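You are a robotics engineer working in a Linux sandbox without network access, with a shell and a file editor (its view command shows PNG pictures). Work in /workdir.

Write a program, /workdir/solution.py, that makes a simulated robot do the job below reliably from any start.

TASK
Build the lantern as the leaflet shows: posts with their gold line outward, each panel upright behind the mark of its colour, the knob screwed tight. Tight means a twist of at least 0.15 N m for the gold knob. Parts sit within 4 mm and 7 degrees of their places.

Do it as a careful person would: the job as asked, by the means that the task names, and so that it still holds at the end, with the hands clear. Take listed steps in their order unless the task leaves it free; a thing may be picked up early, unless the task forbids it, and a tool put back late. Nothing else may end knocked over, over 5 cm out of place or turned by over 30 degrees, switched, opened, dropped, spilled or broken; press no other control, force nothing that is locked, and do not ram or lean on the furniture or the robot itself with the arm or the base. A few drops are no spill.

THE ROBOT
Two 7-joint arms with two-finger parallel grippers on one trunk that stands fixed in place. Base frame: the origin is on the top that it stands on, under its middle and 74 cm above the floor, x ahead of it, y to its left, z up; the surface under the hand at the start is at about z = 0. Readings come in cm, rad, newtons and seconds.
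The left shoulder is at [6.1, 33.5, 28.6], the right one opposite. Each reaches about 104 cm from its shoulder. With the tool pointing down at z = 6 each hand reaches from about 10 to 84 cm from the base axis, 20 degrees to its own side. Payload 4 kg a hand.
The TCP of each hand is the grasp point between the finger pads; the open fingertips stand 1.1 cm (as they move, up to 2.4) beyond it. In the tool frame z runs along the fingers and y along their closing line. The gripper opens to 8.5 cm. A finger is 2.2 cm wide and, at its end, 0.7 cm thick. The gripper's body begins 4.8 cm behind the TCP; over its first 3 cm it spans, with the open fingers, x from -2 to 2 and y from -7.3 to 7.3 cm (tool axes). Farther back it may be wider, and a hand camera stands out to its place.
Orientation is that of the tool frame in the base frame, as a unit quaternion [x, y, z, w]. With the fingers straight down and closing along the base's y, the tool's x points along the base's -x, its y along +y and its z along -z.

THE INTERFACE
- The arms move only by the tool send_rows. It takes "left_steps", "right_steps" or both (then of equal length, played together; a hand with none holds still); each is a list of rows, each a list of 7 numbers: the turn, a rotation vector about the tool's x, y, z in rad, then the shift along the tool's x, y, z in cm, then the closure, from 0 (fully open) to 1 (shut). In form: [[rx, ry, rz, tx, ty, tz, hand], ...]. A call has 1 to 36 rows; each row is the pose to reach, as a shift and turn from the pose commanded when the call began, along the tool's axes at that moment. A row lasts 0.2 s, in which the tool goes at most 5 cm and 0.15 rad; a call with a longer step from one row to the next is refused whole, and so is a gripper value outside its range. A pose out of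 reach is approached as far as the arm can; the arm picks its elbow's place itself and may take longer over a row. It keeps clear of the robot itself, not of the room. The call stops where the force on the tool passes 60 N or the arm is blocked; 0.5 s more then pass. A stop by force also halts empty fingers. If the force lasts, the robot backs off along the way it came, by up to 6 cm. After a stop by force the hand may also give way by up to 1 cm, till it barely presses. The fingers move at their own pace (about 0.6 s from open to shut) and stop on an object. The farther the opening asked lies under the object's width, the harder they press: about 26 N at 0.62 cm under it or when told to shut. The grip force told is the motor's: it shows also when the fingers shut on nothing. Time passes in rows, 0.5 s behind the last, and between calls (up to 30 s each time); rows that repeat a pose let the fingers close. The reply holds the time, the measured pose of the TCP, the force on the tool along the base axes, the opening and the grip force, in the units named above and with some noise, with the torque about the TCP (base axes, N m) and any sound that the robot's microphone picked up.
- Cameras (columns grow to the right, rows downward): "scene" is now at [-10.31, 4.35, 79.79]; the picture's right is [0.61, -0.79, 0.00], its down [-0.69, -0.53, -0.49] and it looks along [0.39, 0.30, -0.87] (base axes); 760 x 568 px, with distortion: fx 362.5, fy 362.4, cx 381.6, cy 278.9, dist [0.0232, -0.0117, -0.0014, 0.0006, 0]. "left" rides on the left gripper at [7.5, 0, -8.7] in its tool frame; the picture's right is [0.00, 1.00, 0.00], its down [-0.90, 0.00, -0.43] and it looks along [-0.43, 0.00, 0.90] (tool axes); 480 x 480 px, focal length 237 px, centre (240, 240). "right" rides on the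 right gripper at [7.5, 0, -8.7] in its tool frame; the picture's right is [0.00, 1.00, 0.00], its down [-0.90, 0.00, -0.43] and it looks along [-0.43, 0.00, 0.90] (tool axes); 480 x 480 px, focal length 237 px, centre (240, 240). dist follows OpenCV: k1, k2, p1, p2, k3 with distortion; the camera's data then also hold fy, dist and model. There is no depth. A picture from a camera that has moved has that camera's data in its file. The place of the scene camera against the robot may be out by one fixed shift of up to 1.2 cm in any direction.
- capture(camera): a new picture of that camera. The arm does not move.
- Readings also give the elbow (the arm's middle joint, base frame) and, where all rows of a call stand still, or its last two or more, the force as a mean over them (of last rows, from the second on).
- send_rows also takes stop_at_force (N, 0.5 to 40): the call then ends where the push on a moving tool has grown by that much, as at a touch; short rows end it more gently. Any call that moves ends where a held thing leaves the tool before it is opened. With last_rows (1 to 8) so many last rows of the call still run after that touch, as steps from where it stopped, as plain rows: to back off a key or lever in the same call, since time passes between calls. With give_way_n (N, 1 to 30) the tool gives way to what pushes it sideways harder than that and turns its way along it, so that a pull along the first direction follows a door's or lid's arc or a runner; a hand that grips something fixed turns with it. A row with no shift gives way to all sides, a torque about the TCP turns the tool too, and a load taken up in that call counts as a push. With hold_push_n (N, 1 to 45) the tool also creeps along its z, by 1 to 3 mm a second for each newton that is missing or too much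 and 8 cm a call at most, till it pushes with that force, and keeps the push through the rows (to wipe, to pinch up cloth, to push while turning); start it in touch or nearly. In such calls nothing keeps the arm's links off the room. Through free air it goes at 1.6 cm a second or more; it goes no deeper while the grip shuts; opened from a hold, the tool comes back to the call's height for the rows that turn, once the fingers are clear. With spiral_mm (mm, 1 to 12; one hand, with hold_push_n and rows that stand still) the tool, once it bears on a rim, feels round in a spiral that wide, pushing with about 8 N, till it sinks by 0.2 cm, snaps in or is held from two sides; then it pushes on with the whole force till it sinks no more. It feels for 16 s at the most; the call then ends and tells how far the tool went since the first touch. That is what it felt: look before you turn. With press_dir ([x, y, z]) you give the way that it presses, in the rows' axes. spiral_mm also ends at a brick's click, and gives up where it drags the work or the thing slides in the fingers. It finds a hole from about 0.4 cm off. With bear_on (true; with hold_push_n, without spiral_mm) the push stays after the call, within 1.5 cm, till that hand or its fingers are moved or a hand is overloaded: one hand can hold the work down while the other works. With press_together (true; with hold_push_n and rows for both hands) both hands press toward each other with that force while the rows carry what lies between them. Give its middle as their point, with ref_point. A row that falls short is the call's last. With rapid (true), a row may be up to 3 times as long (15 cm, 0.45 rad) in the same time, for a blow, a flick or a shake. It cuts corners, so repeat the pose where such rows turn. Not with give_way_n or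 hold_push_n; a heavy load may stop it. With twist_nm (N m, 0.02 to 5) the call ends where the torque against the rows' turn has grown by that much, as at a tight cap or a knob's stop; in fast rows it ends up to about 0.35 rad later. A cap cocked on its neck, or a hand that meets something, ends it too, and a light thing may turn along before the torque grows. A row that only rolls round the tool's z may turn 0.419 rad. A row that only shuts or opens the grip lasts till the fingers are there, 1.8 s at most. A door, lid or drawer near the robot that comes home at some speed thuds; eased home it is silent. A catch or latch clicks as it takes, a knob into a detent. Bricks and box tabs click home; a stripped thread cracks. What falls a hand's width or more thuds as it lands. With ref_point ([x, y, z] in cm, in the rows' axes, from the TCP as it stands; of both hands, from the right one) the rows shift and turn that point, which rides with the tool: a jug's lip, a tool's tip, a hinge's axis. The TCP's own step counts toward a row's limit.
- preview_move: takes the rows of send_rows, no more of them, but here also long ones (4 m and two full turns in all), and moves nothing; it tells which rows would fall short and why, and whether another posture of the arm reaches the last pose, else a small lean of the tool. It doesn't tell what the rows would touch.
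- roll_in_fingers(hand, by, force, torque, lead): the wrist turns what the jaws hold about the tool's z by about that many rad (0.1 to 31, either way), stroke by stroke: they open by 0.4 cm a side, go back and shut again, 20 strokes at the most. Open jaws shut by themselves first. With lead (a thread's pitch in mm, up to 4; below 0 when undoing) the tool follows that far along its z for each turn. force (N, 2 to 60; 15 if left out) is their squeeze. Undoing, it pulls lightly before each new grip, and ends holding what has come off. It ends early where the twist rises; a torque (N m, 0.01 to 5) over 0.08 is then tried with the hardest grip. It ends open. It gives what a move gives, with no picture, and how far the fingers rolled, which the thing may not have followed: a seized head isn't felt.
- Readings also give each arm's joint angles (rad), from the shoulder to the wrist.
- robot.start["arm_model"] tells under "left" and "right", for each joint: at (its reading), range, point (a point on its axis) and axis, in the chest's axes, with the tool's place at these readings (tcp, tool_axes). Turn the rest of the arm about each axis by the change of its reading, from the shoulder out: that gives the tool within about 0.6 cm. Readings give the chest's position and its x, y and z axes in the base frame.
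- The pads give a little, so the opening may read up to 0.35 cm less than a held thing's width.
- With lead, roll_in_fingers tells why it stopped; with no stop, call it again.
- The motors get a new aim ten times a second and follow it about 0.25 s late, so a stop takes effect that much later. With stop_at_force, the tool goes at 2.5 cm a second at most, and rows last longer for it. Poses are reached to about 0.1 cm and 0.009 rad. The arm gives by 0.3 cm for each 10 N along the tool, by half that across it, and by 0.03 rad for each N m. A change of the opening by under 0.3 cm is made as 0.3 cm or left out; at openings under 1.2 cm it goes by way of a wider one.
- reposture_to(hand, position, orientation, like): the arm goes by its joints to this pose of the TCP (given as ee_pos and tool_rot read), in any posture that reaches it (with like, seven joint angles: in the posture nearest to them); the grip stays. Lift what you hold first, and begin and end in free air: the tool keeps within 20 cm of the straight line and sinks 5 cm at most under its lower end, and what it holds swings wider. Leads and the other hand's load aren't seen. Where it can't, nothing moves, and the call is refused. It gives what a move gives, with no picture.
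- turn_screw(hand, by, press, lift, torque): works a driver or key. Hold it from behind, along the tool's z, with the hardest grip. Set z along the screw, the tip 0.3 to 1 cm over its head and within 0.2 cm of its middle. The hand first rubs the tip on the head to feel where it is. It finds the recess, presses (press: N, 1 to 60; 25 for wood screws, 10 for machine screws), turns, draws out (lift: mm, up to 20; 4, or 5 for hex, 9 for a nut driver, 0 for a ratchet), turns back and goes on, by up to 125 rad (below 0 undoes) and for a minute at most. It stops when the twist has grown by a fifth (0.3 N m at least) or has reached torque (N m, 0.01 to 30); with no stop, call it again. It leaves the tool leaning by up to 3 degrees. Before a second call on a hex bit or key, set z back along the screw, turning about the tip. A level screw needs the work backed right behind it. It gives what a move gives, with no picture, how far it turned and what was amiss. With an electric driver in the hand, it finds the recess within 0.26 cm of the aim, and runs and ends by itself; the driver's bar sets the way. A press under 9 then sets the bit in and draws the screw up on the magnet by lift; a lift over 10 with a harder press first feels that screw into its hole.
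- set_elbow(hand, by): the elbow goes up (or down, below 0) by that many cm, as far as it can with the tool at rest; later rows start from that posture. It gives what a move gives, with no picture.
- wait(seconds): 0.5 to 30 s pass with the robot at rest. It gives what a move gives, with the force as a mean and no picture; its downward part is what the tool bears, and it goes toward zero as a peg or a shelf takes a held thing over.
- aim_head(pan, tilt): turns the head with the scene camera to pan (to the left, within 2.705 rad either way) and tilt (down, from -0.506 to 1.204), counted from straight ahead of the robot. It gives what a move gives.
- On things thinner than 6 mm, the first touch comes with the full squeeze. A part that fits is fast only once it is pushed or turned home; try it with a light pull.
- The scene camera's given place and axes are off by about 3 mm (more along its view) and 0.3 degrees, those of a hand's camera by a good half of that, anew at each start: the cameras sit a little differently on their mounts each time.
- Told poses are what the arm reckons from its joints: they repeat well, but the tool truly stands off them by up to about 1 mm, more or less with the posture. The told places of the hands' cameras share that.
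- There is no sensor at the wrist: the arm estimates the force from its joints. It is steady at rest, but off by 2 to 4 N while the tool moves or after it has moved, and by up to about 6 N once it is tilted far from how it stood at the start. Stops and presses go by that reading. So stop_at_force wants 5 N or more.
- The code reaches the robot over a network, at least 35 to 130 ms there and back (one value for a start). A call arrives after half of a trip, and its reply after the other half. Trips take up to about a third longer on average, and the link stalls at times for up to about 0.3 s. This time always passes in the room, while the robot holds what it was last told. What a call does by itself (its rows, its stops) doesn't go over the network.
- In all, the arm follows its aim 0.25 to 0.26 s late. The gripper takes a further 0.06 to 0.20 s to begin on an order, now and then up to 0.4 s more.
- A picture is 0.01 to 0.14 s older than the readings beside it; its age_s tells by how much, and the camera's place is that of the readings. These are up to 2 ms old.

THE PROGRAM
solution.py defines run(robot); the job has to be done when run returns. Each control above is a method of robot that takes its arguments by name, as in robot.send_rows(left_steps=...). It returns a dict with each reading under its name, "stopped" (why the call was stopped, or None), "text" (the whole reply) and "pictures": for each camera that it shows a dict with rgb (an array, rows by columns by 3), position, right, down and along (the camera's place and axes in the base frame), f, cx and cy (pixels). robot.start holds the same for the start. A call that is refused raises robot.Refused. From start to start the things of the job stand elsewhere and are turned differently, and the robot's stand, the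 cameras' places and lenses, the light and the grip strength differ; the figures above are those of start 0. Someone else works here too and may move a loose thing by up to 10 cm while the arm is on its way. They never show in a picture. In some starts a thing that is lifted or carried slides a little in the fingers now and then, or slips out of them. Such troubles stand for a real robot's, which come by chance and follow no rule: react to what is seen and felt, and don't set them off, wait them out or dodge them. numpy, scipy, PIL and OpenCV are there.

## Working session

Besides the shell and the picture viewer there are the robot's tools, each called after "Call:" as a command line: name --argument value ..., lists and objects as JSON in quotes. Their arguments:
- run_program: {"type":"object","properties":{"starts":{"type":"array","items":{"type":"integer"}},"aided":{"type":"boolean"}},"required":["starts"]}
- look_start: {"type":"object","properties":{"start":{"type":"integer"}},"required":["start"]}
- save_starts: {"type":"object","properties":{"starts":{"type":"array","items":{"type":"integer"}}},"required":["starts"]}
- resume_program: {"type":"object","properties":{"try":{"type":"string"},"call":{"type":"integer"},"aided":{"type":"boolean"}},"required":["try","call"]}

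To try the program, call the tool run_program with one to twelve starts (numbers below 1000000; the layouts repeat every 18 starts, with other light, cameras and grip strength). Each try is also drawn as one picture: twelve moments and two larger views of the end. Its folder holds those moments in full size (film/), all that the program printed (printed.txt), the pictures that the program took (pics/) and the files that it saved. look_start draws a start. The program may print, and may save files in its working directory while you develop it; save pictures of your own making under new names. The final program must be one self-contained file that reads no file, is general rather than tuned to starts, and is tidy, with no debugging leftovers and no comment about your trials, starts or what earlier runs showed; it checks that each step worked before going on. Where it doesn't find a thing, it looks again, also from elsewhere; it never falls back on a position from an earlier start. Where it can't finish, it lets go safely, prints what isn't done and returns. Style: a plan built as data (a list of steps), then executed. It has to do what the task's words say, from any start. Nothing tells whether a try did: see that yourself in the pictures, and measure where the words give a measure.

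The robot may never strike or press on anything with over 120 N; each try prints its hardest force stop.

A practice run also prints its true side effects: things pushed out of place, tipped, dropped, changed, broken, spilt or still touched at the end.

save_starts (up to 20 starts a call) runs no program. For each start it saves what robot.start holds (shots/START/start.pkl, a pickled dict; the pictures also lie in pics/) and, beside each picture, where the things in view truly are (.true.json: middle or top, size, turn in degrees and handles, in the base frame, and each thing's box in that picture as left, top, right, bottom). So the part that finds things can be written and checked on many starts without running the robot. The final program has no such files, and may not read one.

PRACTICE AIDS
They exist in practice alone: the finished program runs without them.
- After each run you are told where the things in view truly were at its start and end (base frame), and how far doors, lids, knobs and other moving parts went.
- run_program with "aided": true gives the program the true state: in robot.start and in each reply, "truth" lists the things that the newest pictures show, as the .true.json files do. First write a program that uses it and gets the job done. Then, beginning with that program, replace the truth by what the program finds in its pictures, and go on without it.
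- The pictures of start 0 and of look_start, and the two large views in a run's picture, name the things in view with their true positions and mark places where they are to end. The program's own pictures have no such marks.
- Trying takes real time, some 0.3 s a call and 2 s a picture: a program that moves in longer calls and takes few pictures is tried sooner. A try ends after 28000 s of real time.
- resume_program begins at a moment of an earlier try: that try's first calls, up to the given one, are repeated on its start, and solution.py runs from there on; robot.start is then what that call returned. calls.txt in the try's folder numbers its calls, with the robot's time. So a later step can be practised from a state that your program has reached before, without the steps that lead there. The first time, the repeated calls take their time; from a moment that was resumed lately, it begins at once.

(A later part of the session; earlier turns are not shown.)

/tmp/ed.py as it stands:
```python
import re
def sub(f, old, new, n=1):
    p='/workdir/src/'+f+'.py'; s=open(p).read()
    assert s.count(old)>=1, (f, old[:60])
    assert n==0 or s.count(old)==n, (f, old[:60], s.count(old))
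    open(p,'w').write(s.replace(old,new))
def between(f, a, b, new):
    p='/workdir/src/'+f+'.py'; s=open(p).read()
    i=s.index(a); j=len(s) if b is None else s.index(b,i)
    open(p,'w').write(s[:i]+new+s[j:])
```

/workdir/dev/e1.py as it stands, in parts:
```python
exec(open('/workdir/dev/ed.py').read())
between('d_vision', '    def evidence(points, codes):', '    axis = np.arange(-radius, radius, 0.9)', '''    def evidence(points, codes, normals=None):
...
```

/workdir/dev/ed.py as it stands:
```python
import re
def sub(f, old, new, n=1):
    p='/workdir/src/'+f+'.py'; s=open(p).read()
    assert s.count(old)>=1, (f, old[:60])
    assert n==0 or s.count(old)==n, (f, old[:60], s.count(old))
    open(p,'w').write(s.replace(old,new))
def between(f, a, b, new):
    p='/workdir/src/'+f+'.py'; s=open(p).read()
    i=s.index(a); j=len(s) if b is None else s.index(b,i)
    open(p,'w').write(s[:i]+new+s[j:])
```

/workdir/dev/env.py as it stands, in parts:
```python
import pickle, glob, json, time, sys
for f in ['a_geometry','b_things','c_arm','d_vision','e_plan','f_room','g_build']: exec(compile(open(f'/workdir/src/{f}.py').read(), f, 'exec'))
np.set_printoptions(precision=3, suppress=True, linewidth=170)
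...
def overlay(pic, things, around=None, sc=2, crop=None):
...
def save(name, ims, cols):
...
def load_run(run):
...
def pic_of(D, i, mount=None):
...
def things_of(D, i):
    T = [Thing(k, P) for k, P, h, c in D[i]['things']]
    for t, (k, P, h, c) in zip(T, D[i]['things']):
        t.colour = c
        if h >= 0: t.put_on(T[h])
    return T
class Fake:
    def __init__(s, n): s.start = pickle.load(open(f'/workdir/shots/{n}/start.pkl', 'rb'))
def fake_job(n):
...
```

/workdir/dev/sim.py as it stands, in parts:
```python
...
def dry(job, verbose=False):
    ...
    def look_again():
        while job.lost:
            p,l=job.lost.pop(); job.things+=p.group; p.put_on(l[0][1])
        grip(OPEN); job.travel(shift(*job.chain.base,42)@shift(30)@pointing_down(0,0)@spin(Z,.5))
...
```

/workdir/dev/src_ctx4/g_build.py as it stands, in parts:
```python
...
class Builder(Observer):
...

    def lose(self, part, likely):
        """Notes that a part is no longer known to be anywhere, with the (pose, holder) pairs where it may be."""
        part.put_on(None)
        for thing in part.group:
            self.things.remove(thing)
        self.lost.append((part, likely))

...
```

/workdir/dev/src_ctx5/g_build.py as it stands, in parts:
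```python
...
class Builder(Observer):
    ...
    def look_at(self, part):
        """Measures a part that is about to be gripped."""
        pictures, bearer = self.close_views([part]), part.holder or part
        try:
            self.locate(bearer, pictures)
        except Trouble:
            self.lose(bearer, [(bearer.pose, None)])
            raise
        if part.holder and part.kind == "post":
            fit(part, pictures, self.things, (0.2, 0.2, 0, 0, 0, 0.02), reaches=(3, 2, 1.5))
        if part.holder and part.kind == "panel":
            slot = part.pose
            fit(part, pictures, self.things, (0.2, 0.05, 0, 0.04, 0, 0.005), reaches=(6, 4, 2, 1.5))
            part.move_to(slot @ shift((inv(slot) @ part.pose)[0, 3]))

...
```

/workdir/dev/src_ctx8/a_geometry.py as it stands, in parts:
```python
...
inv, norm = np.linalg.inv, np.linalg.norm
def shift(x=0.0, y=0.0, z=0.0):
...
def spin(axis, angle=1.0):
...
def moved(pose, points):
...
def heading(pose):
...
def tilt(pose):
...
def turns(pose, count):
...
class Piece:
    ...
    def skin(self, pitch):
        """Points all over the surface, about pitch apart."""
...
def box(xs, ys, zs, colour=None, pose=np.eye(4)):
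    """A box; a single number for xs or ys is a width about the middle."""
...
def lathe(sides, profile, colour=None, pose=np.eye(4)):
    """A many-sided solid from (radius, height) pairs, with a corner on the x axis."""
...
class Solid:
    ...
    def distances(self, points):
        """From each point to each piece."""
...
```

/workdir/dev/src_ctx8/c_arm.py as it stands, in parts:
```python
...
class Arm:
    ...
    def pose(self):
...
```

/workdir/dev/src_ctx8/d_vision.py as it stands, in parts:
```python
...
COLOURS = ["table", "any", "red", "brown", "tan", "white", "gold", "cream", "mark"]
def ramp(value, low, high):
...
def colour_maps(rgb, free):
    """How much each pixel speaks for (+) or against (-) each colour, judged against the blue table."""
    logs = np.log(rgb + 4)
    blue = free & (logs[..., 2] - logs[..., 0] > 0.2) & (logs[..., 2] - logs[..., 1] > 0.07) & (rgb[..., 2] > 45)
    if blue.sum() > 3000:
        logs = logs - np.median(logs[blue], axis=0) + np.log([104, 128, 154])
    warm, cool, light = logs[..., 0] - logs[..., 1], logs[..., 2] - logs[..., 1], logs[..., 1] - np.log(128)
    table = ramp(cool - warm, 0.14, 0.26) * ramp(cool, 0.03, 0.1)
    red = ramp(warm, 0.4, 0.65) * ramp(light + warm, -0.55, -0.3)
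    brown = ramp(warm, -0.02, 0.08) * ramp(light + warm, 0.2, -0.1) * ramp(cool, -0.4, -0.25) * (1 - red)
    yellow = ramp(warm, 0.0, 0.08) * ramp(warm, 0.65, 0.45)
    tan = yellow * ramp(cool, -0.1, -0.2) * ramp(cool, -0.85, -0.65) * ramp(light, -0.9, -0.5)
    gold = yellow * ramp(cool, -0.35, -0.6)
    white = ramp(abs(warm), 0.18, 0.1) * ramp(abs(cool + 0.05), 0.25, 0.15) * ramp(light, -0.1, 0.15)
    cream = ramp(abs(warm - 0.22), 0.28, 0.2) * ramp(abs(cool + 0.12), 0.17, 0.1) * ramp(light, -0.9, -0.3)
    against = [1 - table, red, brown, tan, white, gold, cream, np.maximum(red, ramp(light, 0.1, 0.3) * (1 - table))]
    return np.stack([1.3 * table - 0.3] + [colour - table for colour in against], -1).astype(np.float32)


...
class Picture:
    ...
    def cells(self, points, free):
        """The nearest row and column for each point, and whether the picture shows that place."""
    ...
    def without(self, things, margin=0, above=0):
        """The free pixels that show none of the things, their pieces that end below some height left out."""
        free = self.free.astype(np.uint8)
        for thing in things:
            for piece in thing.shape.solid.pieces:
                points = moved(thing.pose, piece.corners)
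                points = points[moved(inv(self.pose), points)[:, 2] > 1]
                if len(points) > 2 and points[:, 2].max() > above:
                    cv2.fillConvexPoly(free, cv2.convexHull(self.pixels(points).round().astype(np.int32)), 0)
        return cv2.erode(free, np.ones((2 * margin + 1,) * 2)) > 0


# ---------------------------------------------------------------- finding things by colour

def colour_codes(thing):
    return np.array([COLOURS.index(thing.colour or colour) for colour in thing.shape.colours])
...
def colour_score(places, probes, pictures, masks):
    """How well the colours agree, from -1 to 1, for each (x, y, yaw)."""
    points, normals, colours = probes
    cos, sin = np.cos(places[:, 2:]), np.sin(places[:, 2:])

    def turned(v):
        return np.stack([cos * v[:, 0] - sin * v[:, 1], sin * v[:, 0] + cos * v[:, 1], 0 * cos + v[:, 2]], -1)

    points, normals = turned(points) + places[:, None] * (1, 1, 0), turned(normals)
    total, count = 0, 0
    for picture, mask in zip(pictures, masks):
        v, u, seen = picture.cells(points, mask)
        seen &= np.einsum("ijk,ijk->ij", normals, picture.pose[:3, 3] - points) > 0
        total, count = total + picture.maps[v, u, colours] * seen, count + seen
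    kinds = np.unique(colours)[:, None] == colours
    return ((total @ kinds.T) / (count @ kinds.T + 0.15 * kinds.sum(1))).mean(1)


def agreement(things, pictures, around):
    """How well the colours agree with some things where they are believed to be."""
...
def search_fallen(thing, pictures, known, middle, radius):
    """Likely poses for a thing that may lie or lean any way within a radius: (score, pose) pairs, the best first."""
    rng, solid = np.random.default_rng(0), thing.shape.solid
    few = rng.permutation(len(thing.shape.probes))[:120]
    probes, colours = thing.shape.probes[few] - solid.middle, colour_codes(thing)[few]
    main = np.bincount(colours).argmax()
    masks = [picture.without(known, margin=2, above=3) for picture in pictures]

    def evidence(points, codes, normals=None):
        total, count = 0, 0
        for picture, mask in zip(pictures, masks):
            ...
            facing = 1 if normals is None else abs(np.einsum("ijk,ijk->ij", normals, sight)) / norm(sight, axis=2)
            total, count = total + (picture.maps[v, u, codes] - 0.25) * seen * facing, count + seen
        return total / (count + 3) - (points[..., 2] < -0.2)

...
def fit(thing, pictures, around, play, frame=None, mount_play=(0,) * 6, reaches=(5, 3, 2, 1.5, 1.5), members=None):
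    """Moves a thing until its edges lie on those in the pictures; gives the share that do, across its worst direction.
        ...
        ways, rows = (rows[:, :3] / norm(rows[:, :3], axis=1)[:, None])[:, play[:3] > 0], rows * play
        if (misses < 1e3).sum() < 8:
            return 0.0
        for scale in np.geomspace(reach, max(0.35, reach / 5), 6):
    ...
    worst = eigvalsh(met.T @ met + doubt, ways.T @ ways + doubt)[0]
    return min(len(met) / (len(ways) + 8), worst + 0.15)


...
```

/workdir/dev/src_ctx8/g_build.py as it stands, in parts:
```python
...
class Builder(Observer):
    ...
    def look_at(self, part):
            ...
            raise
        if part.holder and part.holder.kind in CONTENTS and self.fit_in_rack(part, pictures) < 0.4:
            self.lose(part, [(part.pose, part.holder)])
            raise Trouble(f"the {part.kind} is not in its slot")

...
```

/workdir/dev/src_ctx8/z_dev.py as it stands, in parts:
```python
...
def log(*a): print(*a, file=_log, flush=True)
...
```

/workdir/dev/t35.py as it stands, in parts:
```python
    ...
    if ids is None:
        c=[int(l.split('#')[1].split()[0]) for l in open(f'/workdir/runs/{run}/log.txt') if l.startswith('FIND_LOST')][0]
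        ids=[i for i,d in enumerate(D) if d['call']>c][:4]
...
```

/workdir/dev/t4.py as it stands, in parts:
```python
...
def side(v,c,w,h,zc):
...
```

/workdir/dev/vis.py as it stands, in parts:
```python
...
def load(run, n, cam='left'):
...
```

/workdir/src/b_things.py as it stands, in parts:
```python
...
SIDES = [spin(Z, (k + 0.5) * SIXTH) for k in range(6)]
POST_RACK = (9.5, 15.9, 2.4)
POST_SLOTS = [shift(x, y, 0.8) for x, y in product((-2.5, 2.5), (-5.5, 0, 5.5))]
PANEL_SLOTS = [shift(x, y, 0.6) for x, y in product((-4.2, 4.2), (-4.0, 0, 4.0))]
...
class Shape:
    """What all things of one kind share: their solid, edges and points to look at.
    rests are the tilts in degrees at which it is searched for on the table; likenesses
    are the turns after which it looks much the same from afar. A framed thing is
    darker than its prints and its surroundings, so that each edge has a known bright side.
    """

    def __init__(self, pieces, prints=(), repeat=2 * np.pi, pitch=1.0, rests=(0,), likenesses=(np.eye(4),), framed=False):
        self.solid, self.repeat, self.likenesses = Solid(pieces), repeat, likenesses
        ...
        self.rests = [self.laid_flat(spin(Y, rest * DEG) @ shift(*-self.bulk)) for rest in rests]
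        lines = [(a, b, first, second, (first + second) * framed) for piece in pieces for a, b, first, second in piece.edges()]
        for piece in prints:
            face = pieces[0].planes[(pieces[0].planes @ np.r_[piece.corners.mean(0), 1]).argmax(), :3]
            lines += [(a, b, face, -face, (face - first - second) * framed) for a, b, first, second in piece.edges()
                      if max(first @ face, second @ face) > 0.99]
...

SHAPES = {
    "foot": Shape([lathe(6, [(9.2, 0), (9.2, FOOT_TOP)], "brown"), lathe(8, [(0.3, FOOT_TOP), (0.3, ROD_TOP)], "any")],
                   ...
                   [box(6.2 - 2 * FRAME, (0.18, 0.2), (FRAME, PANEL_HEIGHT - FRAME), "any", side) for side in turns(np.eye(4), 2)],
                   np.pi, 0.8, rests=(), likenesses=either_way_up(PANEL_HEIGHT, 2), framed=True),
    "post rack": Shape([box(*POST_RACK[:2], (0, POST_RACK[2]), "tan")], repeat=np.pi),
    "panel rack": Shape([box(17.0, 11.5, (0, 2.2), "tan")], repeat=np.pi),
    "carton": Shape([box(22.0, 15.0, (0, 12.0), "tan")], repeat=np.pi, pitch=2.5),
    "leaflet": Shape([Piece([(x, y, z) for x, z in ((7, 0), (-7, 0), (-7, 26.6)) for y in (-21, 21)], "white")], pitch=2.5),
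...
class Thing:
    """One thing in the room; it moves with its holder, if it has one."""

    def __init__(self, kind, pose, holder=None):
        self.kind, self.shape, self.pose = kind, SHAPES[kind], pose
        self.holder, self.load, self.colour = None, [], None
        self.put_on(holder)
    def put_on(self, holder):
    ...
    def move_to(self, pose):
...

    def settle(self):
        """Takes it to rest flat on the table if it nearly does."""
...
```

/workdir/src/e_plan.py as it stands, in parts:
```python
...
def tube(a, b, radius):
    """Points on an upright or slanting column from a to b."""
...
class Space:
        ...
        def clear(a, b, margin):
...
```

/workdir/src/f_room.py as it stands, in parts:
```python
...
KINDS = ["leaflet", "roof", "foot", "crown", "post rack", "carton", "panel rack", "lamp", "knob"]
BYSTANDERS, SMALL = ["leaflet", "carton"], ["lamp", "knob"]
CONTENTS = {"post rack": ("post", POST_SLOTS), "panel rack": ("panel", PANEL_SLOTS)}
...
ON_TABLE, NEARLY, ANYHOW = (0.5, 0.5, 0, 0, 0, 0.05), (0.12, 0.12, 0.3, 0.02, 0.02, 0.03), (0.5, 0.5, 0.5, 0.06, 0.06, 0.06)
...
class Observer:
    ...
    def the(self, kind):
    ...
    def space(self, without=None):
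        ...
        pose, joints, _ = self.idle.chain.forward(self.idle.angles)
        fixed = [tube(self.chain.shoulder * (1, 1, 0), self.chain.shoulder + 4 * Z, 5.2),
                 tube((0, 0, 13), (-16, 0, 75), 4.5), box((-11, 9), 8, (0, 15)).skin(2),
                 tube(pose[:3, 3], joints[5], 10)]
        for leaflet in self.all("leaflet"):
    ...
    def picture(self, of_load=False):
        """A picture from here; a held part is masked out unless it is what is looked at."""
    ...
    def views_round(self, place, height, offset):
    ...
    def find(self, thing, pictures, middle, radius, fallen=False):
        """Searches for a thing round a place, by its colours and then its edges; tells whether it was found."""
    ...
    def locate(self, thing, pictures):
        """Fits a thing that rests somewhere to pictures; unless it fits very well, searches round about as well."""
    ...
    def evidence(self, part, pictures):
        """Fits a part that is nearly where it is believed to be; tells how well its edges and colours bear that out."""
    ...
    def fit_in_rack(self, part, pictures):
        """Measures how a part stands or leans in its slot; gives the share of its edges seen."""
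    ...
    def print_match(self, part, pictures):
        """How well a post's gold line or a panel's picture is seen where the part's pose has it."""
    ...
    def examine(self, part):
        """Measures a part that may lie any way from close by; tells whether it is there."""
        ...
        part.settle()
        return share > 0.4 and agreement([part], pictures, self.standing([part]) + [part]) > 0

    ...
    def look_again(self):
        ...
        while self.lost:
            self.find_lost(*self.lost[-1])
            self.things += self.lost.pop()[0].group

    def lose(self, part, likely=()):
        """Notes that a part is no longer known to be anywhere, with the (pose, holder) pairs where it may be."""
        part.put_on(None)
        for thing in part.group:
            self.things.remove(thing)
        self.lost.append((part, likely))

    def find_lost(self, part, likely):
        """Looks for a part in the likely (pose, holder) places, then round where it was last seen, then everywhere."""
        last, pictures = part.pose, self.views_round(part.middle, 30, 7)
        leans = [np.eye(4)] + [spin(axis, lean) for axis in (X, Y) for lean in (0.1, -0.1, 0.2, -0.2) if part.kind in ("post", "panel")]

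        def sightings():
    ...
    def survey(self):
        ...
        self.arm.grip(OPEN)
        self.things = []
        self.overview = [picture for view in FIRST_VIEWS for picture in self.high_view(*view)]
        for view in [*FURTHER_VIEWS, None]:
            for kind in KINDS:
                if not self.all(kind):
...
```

View /workdir/dev/o.png

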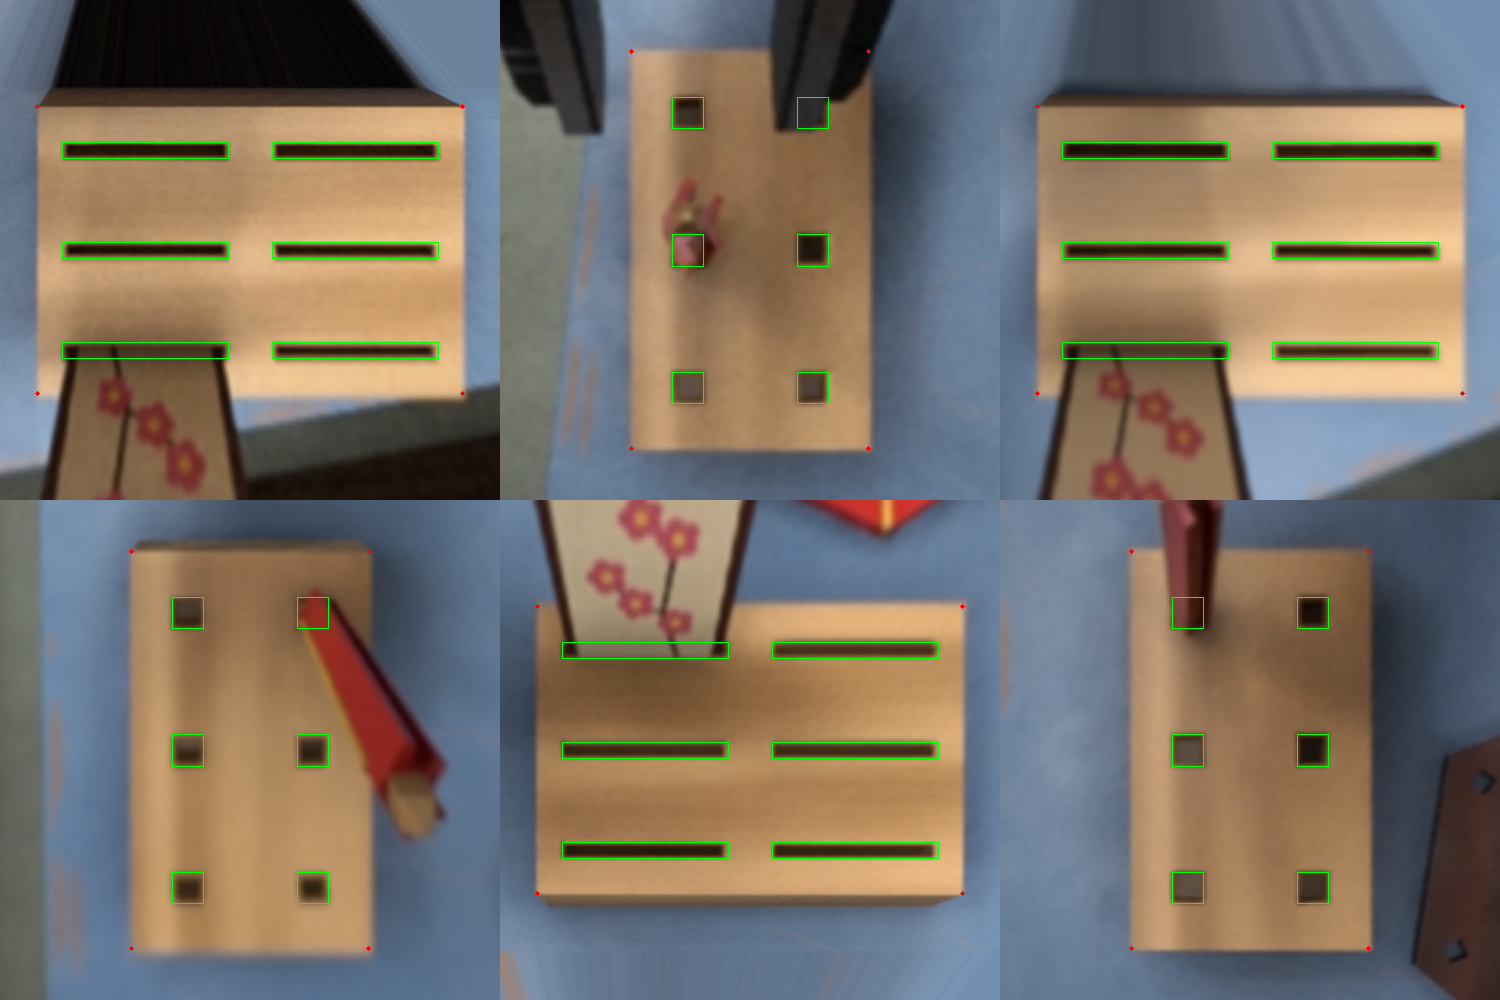

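```bash
cd /workdir && cat > dev/t54.py <<'E'
# rack fits in the look_at pictures of several runs: share at the true place and at the best wrong one
exec(open('/workdir/dev/env.py').read())
import re
R={'panel rack':[],'post rack':[]}
for run in sys.argv[1:]:
    D=load_run(run); L=open(f'/workdir/runs/{run}/log.txt').read(); seen=set()
    for kind,a,b in re.findall(r'  fit (panel rack|post rack) \[(\d+), (\d+)\]',L):
        a,b=int(a),int(b)
        if a<7 or (kind,a) in seen or D[a]['tool'][2,3]>33: continue
        seen.add((kind,a)); T=things_of(D,a); r=[t for t in T if t.kind==kind][0]; P=[pic_of(D,a),pic_of(D,b)]
        firm=[m for m in r.group if m is r or m.kind!='panel']; base=r.pose
        m=lambda: fit(r,P,T,ON_TABLE,shift(*r.middle),members=firm)
        s=m(); good=r.pose; wrong=0
        for w in turns(spin(Z,heading(good)),4):
          for d in (.5,1):
            r.move_to(shift(*w[:3,0]*d)@good); x=m()
            if norm(r.place-good[:3,3])>.3: wrong=max(wrong,x)
        tr=[t for p in P for t in p.truth if t['name']==kind.split()[0]+' holder']
        R[kind].append((s,wrong,norm(good[:2,3]-tr[0]['centre'][:2]) if tr else np.nan,run,a))
for k,v in R.items():
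    A=np.array([x[:3] for x in v]); print(k,len(A),'share',np.percentile(A[:,0],[0,10,50,90]),'margin',np.percentile(A[:,0]-A[:,1],[0,10,50]),'err',np.nanpercentile(A[:,2],[50,90,100]))
    print('  ',[('%.2f %.2f'%x[:2],*x[3:]) for x in sorted(v,key=lambda x:x[0]-x[1])[:3]])
E
RUNS="030_start88 030_start86 030_start84 030_start85 029_start77 029_start73 029_start79"; python dev/t54.py $RUNS
python - <<'E'
exec(open('/workdir/dev/ed.py').read())
sub('b_things','POST_RACK = (9.5, 15.9, 2.4)','POST_RACK, PANEL_RACK = (9.6, 16.0, 2.2), (17.0, 11.6, 2.2)')
sub('b_things','''    are the turns after which it looks much the same from afar. A framed thing is
    darker than its prints and its surroundings, so that each edge has a known bright side.
''','''    are the turns after which it looks much the same from afar. contrasts tell whether its
    surroundings and its prints are brighter (1) or darker (-1) than it, where that is known.
''')
sub('b_things','framed=False):','contrasts=(0, 0)):')
sub('b_things','(first + second) * framed)','(first + second) * contrasts[0])')
sub('b_things','(face - first - second) * framed)','(face - first - second) * contrasts[1])')
sub('b_things','framed=True)','contrasts=(1, 1))')
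sub('b_things','''    "post rack": Shape([box(*POST_RACK[:2], (0, POST_RACK[2]), "tan")], repeat=np.pi),
    "panel rack": Shape([box(17.0, 11.5, (0, 2.2), "tan")], repeat=np.pi),
''','''    "post rack": rack_shape(POST_RACK, (1.2, 1.2), POST_SLOTS),
    "panel rack": rack_shape(PANEL_RACK, (6.45, 0.55), PANEL_SLOTS),
    "column": Shape([lathe(12, [(5.2, 0), (5.2, 32.6)], "any")], pitch=2.5),
''')
sub('b_things','''SHAPES = {''','''def rack_shape(size, opening, slots):
    return Shape([box(*size[:2], (0, size[2]), "tan")],
                 [box(*opening, (size[2] - 0.02, size[2]), "any", shift(*slot[:2, 3])) for slot in slots], np.pi, contrasts=(0, -1))


SHAPES = {''')
E
python dev/t54.py $RUNS
```

```text
panel rack 51 share [0.575 0.663 0.81  0.895] margin [-0.078  0.065  0.22 ] err [0.067 0.127 0.177]
   [('0.61 0.69', '030_start88', 122), ('0.58 0.58', '029_start77', 100), ('0.70 0.67', '029_start79', 15)]
post rack 49 share [0.443 0.494 0.612 0.701] margin [0.032 0.117 0.206] err [0.077 0.153 0.221]
   [('0.48 0.45', '030_start84', 61), ('0.44 0.38', '029_start79', 13), ('0.46 0.39', '030_start84', 13)]
panel rack 51 share [0.581 0.667 0.761 0.885] margin [0.147 0.189 0.292] err [0.056 0.102 0.131]
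   [('0.73 0.58', '030_start88', 91), ('0.62 0.46', '029_start77', 92), ('0.64 0.47', '030_start84', 112)]
post rack 49 share [0.478 0.513 0.604 0.699] margin [0.084 0.12  0.222] err [0.079 0.144 0.174]
   [('0.51 0.43', '030_start84', 61), ('0.48 0.38', '029_start79', 13), ('0.50 0.39', '029_start77', 13)]
```

```bash
cd /workdir && python - <<'E'
exec(open('/workdir/dev/ed.py').read())
sub('b_things','''    def settle(self):''','''    def is_buried(self, things):
        """Whether much of it would lie inside one of some other things."""
        near = [thing for thing in things
                if thing is not self and norm(thing.middle - self.middle) < thing.shape.solid.radius + self.shape.solid.radius]
        return any((thing.shape.solid.distances(moved(inv(thing.pose) @ self.pose, self.shape.skin)).min(1) < -0.25).mean() > 0.3
                   for thing in near)

    def settle(self):''')
sub('d_vision','if (misses < 1e3).sum() < 8:\n            return 0.0','if (misses < 1e3).sum() < 8:\n            return 0.0')
sub('d_vision','    return min(len(met) / (len(ways) + 8), worst + 0.15)','    return 0.0 if thing.is_buried(around) else min(len(met) / (len(ways) + 8), worst + 0.15)')
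sub('f_room','BYSTANDERS, SMALL = ["leaflet", "carton"]','BYSTANDERS, SMALL = ["column", "leaflet", "carton"]')
sub('f_room','''        fixed = [tube(self.chain.shoulder * (1, 1, 0), self.chain.shoulder + 4 * Z, 5.2),
                 tube((0, 0, 13), (-16, 0, 75), 4.5), box((-11, 9), 8, (0, 15)).skin(2),
                 tube(pose[:3, 3], joints[5], 10)]''','''        fixed = [tube((0, 0, 13), (-16, 0, 75), 4.5), box((-11, 9), 8, (0, 15)).skin(2), tube(pose[:3, 3], joints[5], 10)]''')
sub('f_room','        self.things = []\n','        self.things = [Thing("column", shift(*self.chain.base))]\n')
sub('f_room','self.lost.append((part, likely))','self.lost.append((part, [(inv(holder.pose) @ pose if holder else pose, holder) for pose, holder in likely]))')
sub('f_room','''        last, pictures = part.pose, self.views_round(part.middle, 30, 7)
''','''        last, pictures = part.pose, self.views_round(part.middle, 30, 7)
        likely = [(holder.pose @ pose if holder else pose, holder) for pose, holder in likely]
''')
sub('g_build','''        if part.holder and part.holder.kind in CONTENTS and self.fit_in_rack(part, pictures) < 0.4:
            self.lose(part, [(part.pose, part.holder)])''','''        slot = part.pose
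        if part.holder and part.holder.kind in CONTENTS and self.fit_in_rack(part, pictures) < 0.4:
            self.lose(part, [(slot, part.holder)])''')
E
python - <<'E'
s=open('/workdir/dev/env.py').read()
s=s.replace("        if h >= 0: t.put_on(T[h])\n    return T","        if h >= 0: t.put_on(T[h])\n    if T and not any(t.kind=='column' for t in T): T.append(Thing('column',shift(6.1,33.5)))\n    return T")
open('/workdir/dev/env.py','w').write(s)
E
cat > dev/t55.py <<'E'
# replay of the fallen search for lost parts in runs with truth
exec(open('/workdir/dev/env.py').read())
import re
for run in sys.argv[1:]:
    D=load_run(run); L=open(f'/workdir/runs/{run}/log.txt').read().split('\n'); job=fake_job(int(run.split('start')[1])%18); done=0
    calls=np.array([d['call'] for d in D])
    for k,l in enumerate(L):
        if l.startswith('FIND_LOST') and l.split()[-1] in ('panel','post') and done<4:
            kind=l.split()[-1]; j=int(np.argmax(calls>int(l.split()[1][1:]))); P=[pic_of(D,i) for i in range(j,j+4)]; O=[pic_of(D,i) for i in range(j-7,j)]
            job.things=things_of(D,j); known=[t.middle for t in job.things if t.kind==kind]
            tr=[t for d in D[j-7:j+30] for t in d['truth'] if t['name'].endswith(kind) and min(norm(m-t['centre']) for m in known)>1.2 and t['centre'][2]<12]
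            if not tr: continue
            done+=1; t=tr[0]; part=Thing(kind,np.eye(4)); part.colour=t['name'].split()[0] if kind=='panel' else None
            at=np.mean([p.pose[:3,3] for p in P],0); out=[]; t0=time.time()
            for some,r in ((P,22),(P+O,60)):
                ok=job.find(part,some,at,r,True); out.append('%s off %.1f tilt %.0f'%(ok,norm(part.middle-t['centre']),np.degrees(tilt(part.pose))))
                if ok: break
            print(run,j,t['name'],t['tilt'],*out,'%.0fs'%(time.time()-t0),flush=True)
E
python dev/t55.py 030_start60 030_start88 029_start80 030_start85 & python dev/t55.py 027_start22 027_start28 027_start36 027_start39 028_start56 028_start58 > dev/o2.txt; wait; cat dev/o2.txt
```

```text
030_start60 125 cream lantern panel 77 False off 9.1 tilt 90 True off 7.0 tilt 90 7s
030_start60 161 cream lantern panel 77 True off 0.1 tilt 77 2s
030_start60 187 cream lantern panel 77 True off 0.0 tilt 103 2s
030_start60 211 cream lantern panel 77 True off 0.0 tilt 77 2s
030_start88 131 cream lantern panel 3 True off 4.0 tilt 89 2s
030_start88 146 cream lantern panel 3 True off 4.0 tilt 89 2s
030_start88 157 cream lantern panel 3 True off 4.2 tilt 91 2s
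030_start88 168 cream lantern panel 3 True off 4.2 tilt 87 2s
029_start80 120 cream lantern panel 90 True off 0.1 tilt 89 3s
030_start85 75 lantern post 90 True off 0.3 tilt 91 3s
030_start85 167 red lantern panel 0 False off 0.5 tilt 63 False off 67.2 tilt 95 8s
027_start22 33 lantern post 90 True off 0.5 tilt 91 3s
027_start22 80 lantern post 91 True off 0.2 tilt 90 2s
027_start22 135 lantern post 91 False off 117.9 tilt 161 False off 92.2 tilt 160 6s
027_start22 150 lantern post 91 False off 117.8 tilt 158 True off 98.2 tilt 154 9s
027_start28 43 lantern post 0 True off 0.2 tilt 2 2s
027_start28 77 lantern post 90 True off 0.1 tilt 89 2s
027_start28 132 lantern post 90 True off 0.2 tilt 90 3s
027_start36 57 lantern post 0 True off 0.0 tilt 0 2s
027_start36 87 lantern post 90 True off 0.4 tilt 91 3s
027_start36 104 lantern post 90 True off 0.1 tilt 90 3s
027_start36 124 lantern post 90 True off 0.3 tilt 91 2s
027_start39 33 lantern post 90 True off 0.2 tilt 90 2s
027_start39 79 lantern post 0 True off 0.3 tilt 1 2s
027_start39 117 lantern post 0 True off 0.2 tilt 0 2s
028_start56 86 lantern post 0 True off 0.1 tilt 0 2s
028_start58 83 lantern post 12 True off 0.1 tilt 11 3s
028_start58 170 cream lantern panel 2 False off 0.9 tilt 53 True off 0.9 tilt 50 9s
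```

```bash
cd /workdir && cat > dev/t56.py <<'E'
exec(open('/workdir/dev/env.py').read())
ims=[]
for run,j,f in (('030_start60',129,125),('030_start88',135,131),('030_start88',135,157),('029_start80',124,120),('029_start80',141,141),('030_start60',215,211)):
    D=load_run(run); job=fake_job(int(run.split('start')[1])%18); P=[pic_of(D,i) for i in range(j,j+4)]; F=[pic_of(D,i) for i in range(f-7,f+4)]
    job.things=[t for t in things_of(D,j) if t.kind!='panel' or t.holder]; part=Thing('panel',np.eye(4)); part.colour='cream'
    at=np.mean([p.pose[:3,3] for p in P],0)
    for some,r in ((F[-4:],22),(F,60)):
        if job.find(part,some,at,r,True): break
    job.views_round=lambda *a:P; r=job.examine(part); A=job.things+[part]
    print(run,j,r,part.middle,'tilt %.0f share %.2f agree %.2f print %.2f'%(np.degrees(tilt(part.pose)),fit(part,P,A,(1e-3,)*6,reaches=(1.5,)),agreement([part],P,A),job.print_match(part,P)))
    ims+=[overlay(p,[part],A,sc=2,crop=(part.middle,75)) for p in P[:2]]
save('o.png',ims,4)
E
python dev/t56.py
```

```text
030_start60 129 True [23.843 38.836  1.839] tilt 90 share 0.42 agree 0.31 print 0.21
030_start88 135 True [18.289 44.291  2.065] tilt 89 share 0.44 agree 0.29 print 0.25
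030_start88 135 True [18.287 44.291  2.066] tilt 91 share 0.45 agree 0.30 print 0.24
029_start80 124 True [75.038 64.07   1.118] tilt 90 share 0.74 agree 0.85 print 0.46
029_start80 141 True [49.363 78.295  2.462] tilt 90 share 0.97 agree 0.78 print 0.47
030_start60 215 True [30.415 36.028  1.555] tilt 77 share 0.94 agree 0.42 print 0.29
```

View /workdir/dev/o.png

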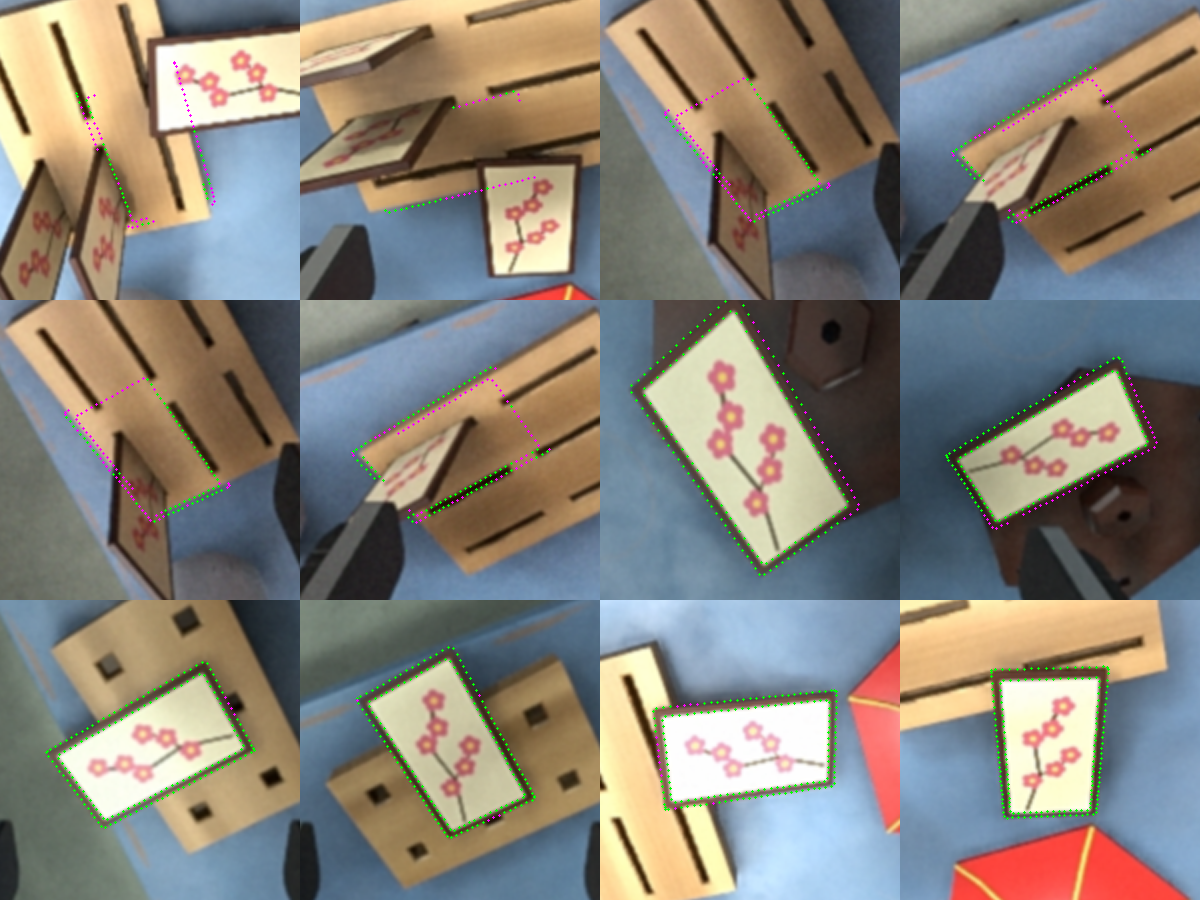

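```bash
cd /workdir && cat > dev/t57.py <<'E'
exec(open('/workdir/dev/env.py').read())
run,f='030_start60',125
D=load_run(run); job=fake_job(int(run.split('start')[1])%18); F=[pic_of(D,i) for i in range(f-7,f+4)]
job.things=things_of(D,f); part=Thing('panel',np.eye(4)); part.colour='cream'; at=np.mean([p.pose[:3,3] for p in F[-4:]],0)
for some,r in ((F[-4:],22),(F,60)):
    print([('%.2f'%s,round(norm(moved(P,part.shape.solid.middle)-(30.4,36,1.55)),1)) for s,P in search_fallen(part,some,job.things,at,r)])
ims=[]
for p in F[-4:]:
    ims.append(np.clip(p.rgb,0,255).astype(np.uint8))
for p in F[-4:]:
    m=p.without(job.things,margin=2,above=3); v=p.maps[...,COLOURS.index('cream')]; ims.append(np.dstack([np.clip(v,0,1)*255,np.clip(v,0,1)*255*m,np.clip(p.maps[...,4],0,1)*255]).astype(np.uint8))
save('o.png',ims,4)
E
python dev/t57.py
```

```text
[('0.12', np.float64(6.4)), ('0.12', np.float64(5.7)), ('0.12', np.float64(6.2)), ('0.12', np.float64(5.3)), ('0.12', np.float64(6.3)), ('0.12', np.float64(6.4)), ('0.11', np.float64(6.5)), ('0.11', np.float64(6.5)), ('0.11', np.float64(6.3)), ('0.11', np.float64(5.7)), ('0.11', np.float64(6.1)), ('0.11', np.float64(6.3)), ('0.11', np.float64(6.6)), ('0.11', np.float64(6.4)), ('0.11', np.float64(6.3)), ('0.11', np.float64(5.2)), ('0.11', np.float64(6.4)), ('0.11', np.float64(8.1)), ('0.11', np.float64(7.1)), ('0.11', np.float64(6.4)), ('0.11', np.float64(6.0)), ('0.11', np.float64(6.5)), ('0.10', np.float64(8.2)), ('0.10', np.float64(8.4)), ('0.10', np.float64(8.0)), ('0.10', np.float64(5.7)), ('0.10', np.float64(7.2)), ('0.09', np.float64(7.2))]
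[('0.18', np.float64(7.1)), ('0.17', np.float64(6.0)), ('0.17', np.float64(6.3)), ('0.17', np.float64(6.0)), ('0.17', np.float64(6.2)), ('0.17', np.float64(6.2)), ('0.17', np.float64(7.1)), ('0.17', np.float64(6.0)), ('0.16', np.float64(6.3)), ('0.16', np.float64(6.1)), ('0.16', np.float64(6.3)), ('0.16', np.float64(6.2)), ('0.16', np.float64(6.1)), ('0.16', np.float64(6.0)), ('0.16', np.float64(6.8)), ('0.16', np.float64(9.0)), ('0.16', np.float64(6.4)), ('0.16', np.float64(6.8)), ('0.16', np.float64(7.5)), ('0.16', np.float64(7.7)), ('0.15', np.float64(9.2)), ('0.15', np.float64(9.3)), ('0.15', np.float64(7.2)), ('0.15', np.float64(9.7)), ('0.15', np.float64(6.3)), ('0.15', np.float64(8.3)), ('0.14', np.float64(8.7))]
```

View /workdir/dev/o.png

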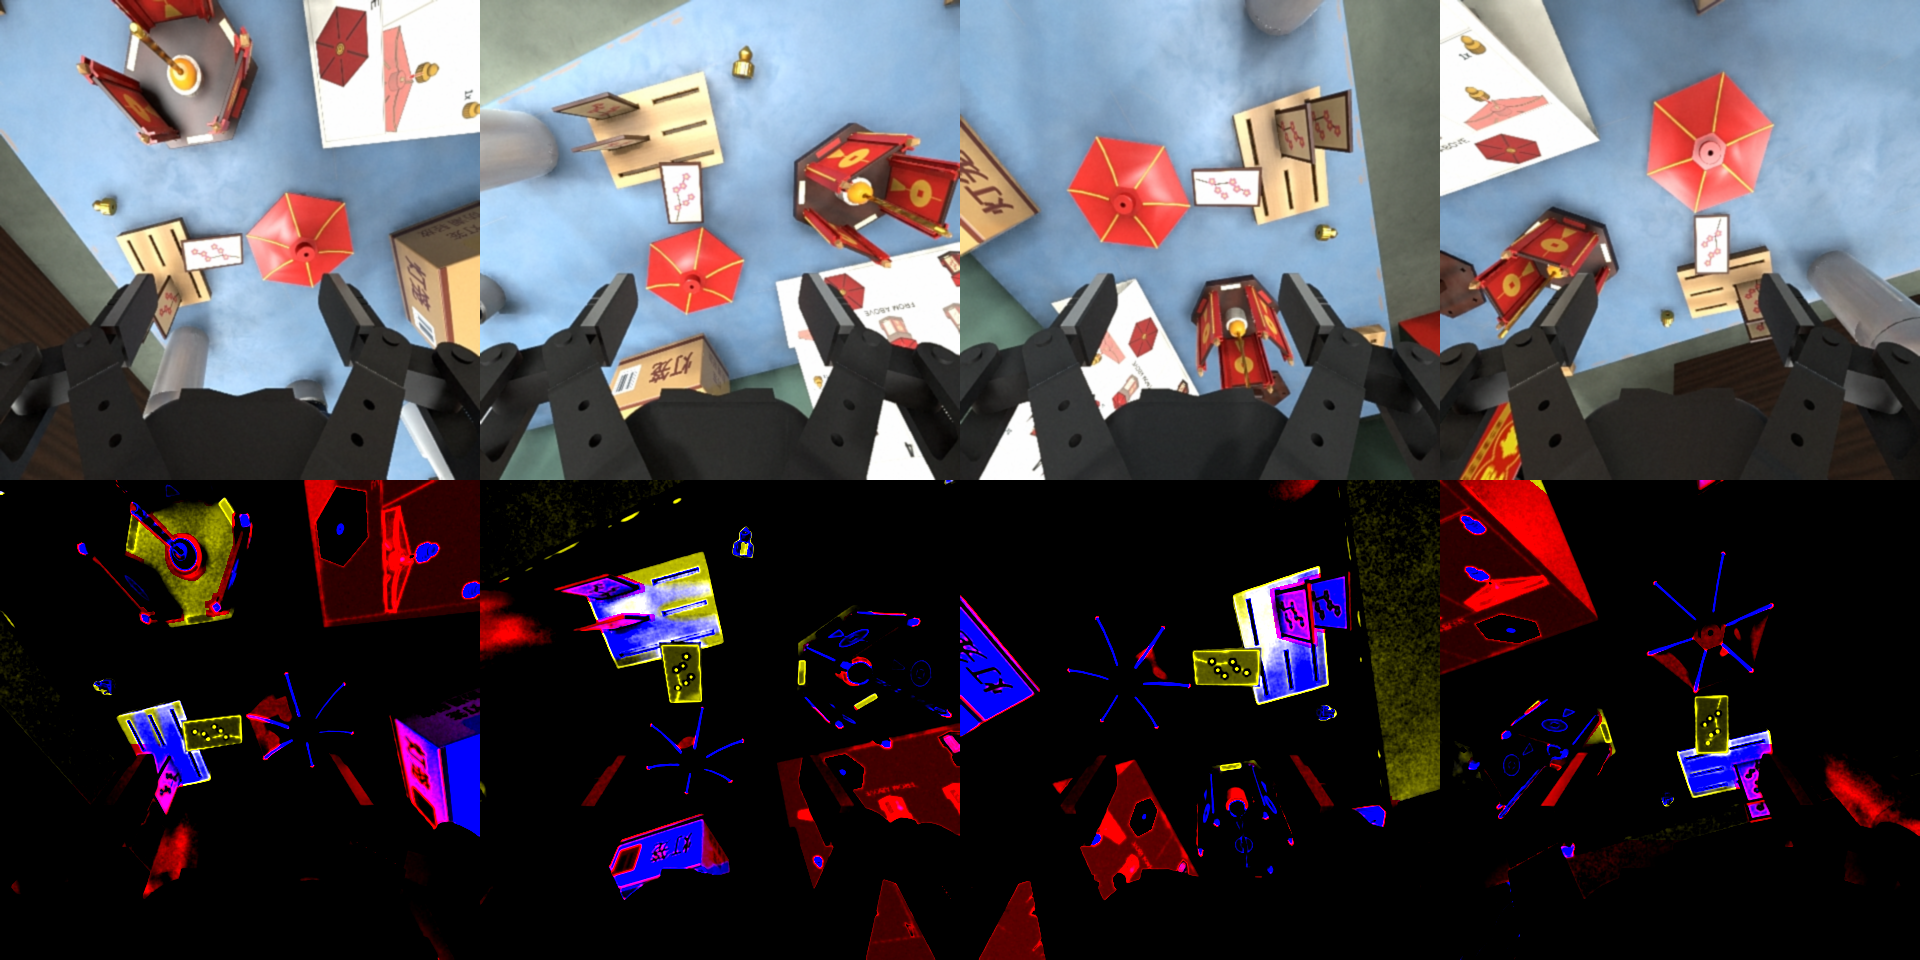

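```bash
cd /workdir && python - <<'E'
exec(open('/workdir/dev/ed.py').read())
sub('d_vision','''    against = [1 - table, red, brown, tan, white, gold, cream, np.maximum(red, ramp(light, 0.1, 0.3) * (1 - table))]
''','''    glare = ramp(rgb.min(2), 215, 240)
    mark = np.maximum(red, ramp(light, 0.1, 0.3) * (1 - table))
    against = [1 - table, red, brown, tan, white, gold, np.max([cream, white, glare], axis=0), mark]
''')
sub('d_vision','''        return cv2.erode(free, np.ones((2 * margin + 1,) * 2)) > 0
''','''        return cv2.erode(free, np.ones((2 * margin + 1,) * 2)) > 0

    def explained(self, things):
        """How well each pixel has the colour of a thing that is known to be there."""
        return np.max([self.maps[..., colour_codes(thing)[0]].clip(0) * ~self.without([thing]) for thing in things], axis=0)
''')
sub('d_vision','''    masks = [picture.without(known, margin=2, above=3) for picture in pictures]
''','''    masks = [(picture.without(known, margin=2, above=3), picture.explained(known) + 0.25) for picture in pictures]
''')
sub('d_vision','''        for picture, mask in zip(pictures, masks):
            v, u, seen = picture.cells(points, mask)
            sight''','''        for picture, (mask, doubt) in zip(pictures, masks):
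            v, u, seen = picture.cells(points, mask)
            sight''')
sub('d_vision','(picture.maps[v, u, codes] - 0.25)','(picture.maps[v, u, codes] - doubt[v, u])')
sub('f_room','return share > 0.4 and agreement(','return share > (0.55 if part.kind == "panel" else 0.4) and agreement(')
E
python dev/t57.py | cut -c1-300;python dev/t55.py 030_start60 030_start88 029_start80 030_start85 & python dev/t55.py 027_start22 027_start28 027_start36 027_start39 028_start56 028_start58 > dev/o2.txt; wait; cat dev/o2.txt
```

```text
[('0.29', np.float64(0.3)), ('0.29', np.float64(0.7)), ('0.29', np.float64(0.6)), ('0.29', np.float64(1.0)), ('0.29', np.float64(0.6)), ('0.29', np.float64(0.6)), ('0.29', np.float64(0.6)), ('0.29', np.float64(1.0)), ('0.28', np.float64(0.7)), ('0.28', np.float64(1.3)), ('0.28', np.float64(0.6)), ('
[('0.37', np.float64(0.3)), ('0.37', np.float64(0.3)), ('0.37', np.float64(0.6)), ('0.37', np.float64(0.5)), ('0.36', np.float64(0.6)), ('0.36', np.float64(1.0)), ('0.36', np.float64(0.6)), ('0.36', np.float64(1.0)), ('0.36', np.float64(0.7)), ('0.36', np.float64(0.7)), ('0.36', np.float64(1.7)), ('
030_start60 125 cream lantern panel 77 True off 0.0 tilt 77 3s
030_start60 161 cream lantern panel 77 True off 0.1 tilt 77 2s
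030_start60 187 cream lantern panel 77 True off 0.0 tilt 77 2s
030_start60 211 cream lantern panel 77 True off 0.0 tilt 103 2s
030_start88 131 cream lantern panel 3 False off 18.2 tilt 119 False off 27.2 tilt 74 8s
030_start88 146 cream lantern panel 3 False off 17.9 tilt 117 False off 26.9 tilt 73 8s
030_start88 157 cream lantern panel 3 False off 18.3 tilt 122 False off 27.2 tilt 80 7s
030_start88 168 cream lantern panel 3 False off 18.4 tilt 66 False off 27.5 tilt 103 9s
029_start80 120 cream lantern panel 90 True off 0.1 tilt 89 3s
030_start85 75 lantern post 90 True off 0.2 tilt 90 2s
030_start85 167 red lantern panel 0 True off 0.3 tilt 179 3s
027_start22 33 lantern post 90 True off 0.3 tilt 89 3s
027_start22 80 lantern post 91 True off 0.2 tilt 90 2s
027_start22 135 lantern post 91 False off 117.5 tilt 61 False off 92.6 tilt 21 8s
027_start22 150 lantern post 91 False off 110.1 tilt 64 True off 99.8 tilt 153 9s
027_start28 43 lantern post 0 True off 0.1 tilt 0 3s
027_start28 77 lantern post 90 True off 0.1 tilt 89 2s
027_start28 132 lantern post 90 True off 0.1 tilt 90 3s
027_start36 57 lantern post 0 True off 0.0 tilt 0 2s
027_start36 87 lantern post 90 True off 0.2 tilt 92 2s
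027_start36 104 lantern post 90 True off 0.2 tilt 90 2s
027_start36 124 lantern post 90 True off 0.3 tilt 90 2s
027_start39 33 lantern post 90 True off 0.2 tilt 90 2s
027_start39 79 lantern post 0 False off 67.1 tilt 0 False off 56.2 tilt 67 7s
027_start39 117 lantern post 0 True off 0.4 tilt 180 3s
028_start56 86 lantern post 0 True off 0.1 tilt 0 2s
028_start58 83 lantern post 12 True off 0.1 tilt 11 3s
028_start58 170 cream lantern panel 2 False off 16.6 tilt 78 False off 31.6 tilt 93 9s
```

```bash
cd /workdir && python - <<'E'
exec(open('/workdir/dev/ed.py').read())
sub('b_things','''    """One thing in the room; it moves with its holder, if it has one."""''','''    """One thing in the room; it moves with its holder, if it has one.

    haunts are the places where it may be when it is missed, each as a holder or None and a pose relative to that.
    """''')
sub('b_things','self.holder, self.load, self.colour = None, [], None','self.holder, self.load, self.colour, self.haunts = None, [], None, []')
sub('f_room','''            self.find_lost(*self.lost[-1])
            self.things += self.lost.pop()[0].group''','''            self.find_lost(self.lost[-1])
            self.things += self.lost.pop().group''')
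sub('f_room','def lose(self, part, likely=()):','def lose(self, part, likely):')
sub('f_room','''        self.lost.append((part, [(inv(holder.pose) @ pose if holder else pose, holder) for pose, holder in likely]))
''','''        part.haunts += [(holder, inv(holder.pose) @ pose if holder else pose) for pose, holder in likely]
        self.lost.append(part)
''')
sub('f_room','''    def find_lost(self, part, likely):
        """Looks for a part in the likely (pose, holder) places,''','''    def find_lost(self, part):
        """Looks for a part in its haunts,''')
sub('f_room','for pose, holder in likely]\n        leans','for holder, pose in part.haunts]\n        leans')
sub('g_build','''        part.put_on(None)
        self.way_out = self.arm.aim[:3, 3] + move.handling.rise * Z''','''        part.put_on(None)
        part.haunts.clear()
        self.way_out = self.arm.aim[:3, 3] + move.handling.rise * Z''')
E
sed -i 's/p,l=job.lost.pop(); job.things+=p.group; p.put_on(l\[0\]\[1\])/p=job.lost.pop(); job.things+=p.group; p.put_on(p.haunts[-1][0])/' dev/sim.py
sed -i 's/        for kind in KINDS:/        job.things=[Thing("column",shift(*job.chain.base))]\n        for kind in KINDS:/' dev/sim.py
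cat > dev/t58.py <<'E'
exec(open('/workdir/dev/env.py').read())
D=load_run('030_start88'); job=fake_job(16); job.things=things_of(D,122); rack=job.the('panel rack'); part=rack.load[0]; P=[pic_of(D,i) for i in (122,123)]
job.locate(rack,P); print(rack.middle); slot=part.pose; print(job.fit_in_rack(part,P),part.middle,np.degrees(tilt(part.pose)))
job.lose(part,[(slot,rack)]); P=[pic_of(D,i) for i in range(131,135)]; job.views_round=lambda *a:P
job.find_lost(part); print(part.holder,part.middle,job.evidence(part,P))
E
python dev/t58.py; sed -n '/def find_lost/,/# ---- steps/p' src/f_room.py
```

```text
[22.765 45.482  1.1  ]
0.5986434108527132 [16.787 44.47   5.991] 3.313514880236114
<__main__.Thing object at 0x7f5b0fd8a190> [16.929 44.433  5.997] 0.9653998168844256
    def find_lost(self, part):
        """Looks for a part in its haunts, then round where it was last seen, then everywhere."""
        last, pictures = part.pose, self.views_round(part.middle, 30, 7)
        likely = [(holder.pose @ pose if holder else pose, holder) for holder, pose in part.haunts]
        leans = [np.eye(4)] + [spin(axis, lean) for axis in (X, Y) for lean in (0.1, -0.1, 0.2, -0.2) if part.kind in ("post", "panel")]

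        def sightings():
            yield pictures, 22
            yield pictures + self.overview, 60
            yield pictures + [picture for view in FURTHER_VIEWS for picture in self.high_view(*view)], 60

        if not (best_fit(part, [pose @ lean for lean in leans for pose, _ in likely], lambda: self.evidence(part, pictures)) > 0.75
                or any(self.find(part, some, last[:3, 3], radius, fallen) and (not fallen or self.examine(part))
                       for some, radius in sightings() for fallen in (False, True))):
            part.move_to(last)
            raise Trouble(f"the {part.kind} is lost")
        part.settle()
        for pose, holder in likely:
            if part.is_near(pose):
                part.move_to(pose)
                part.put_on(holder)

    # ---- steps
```

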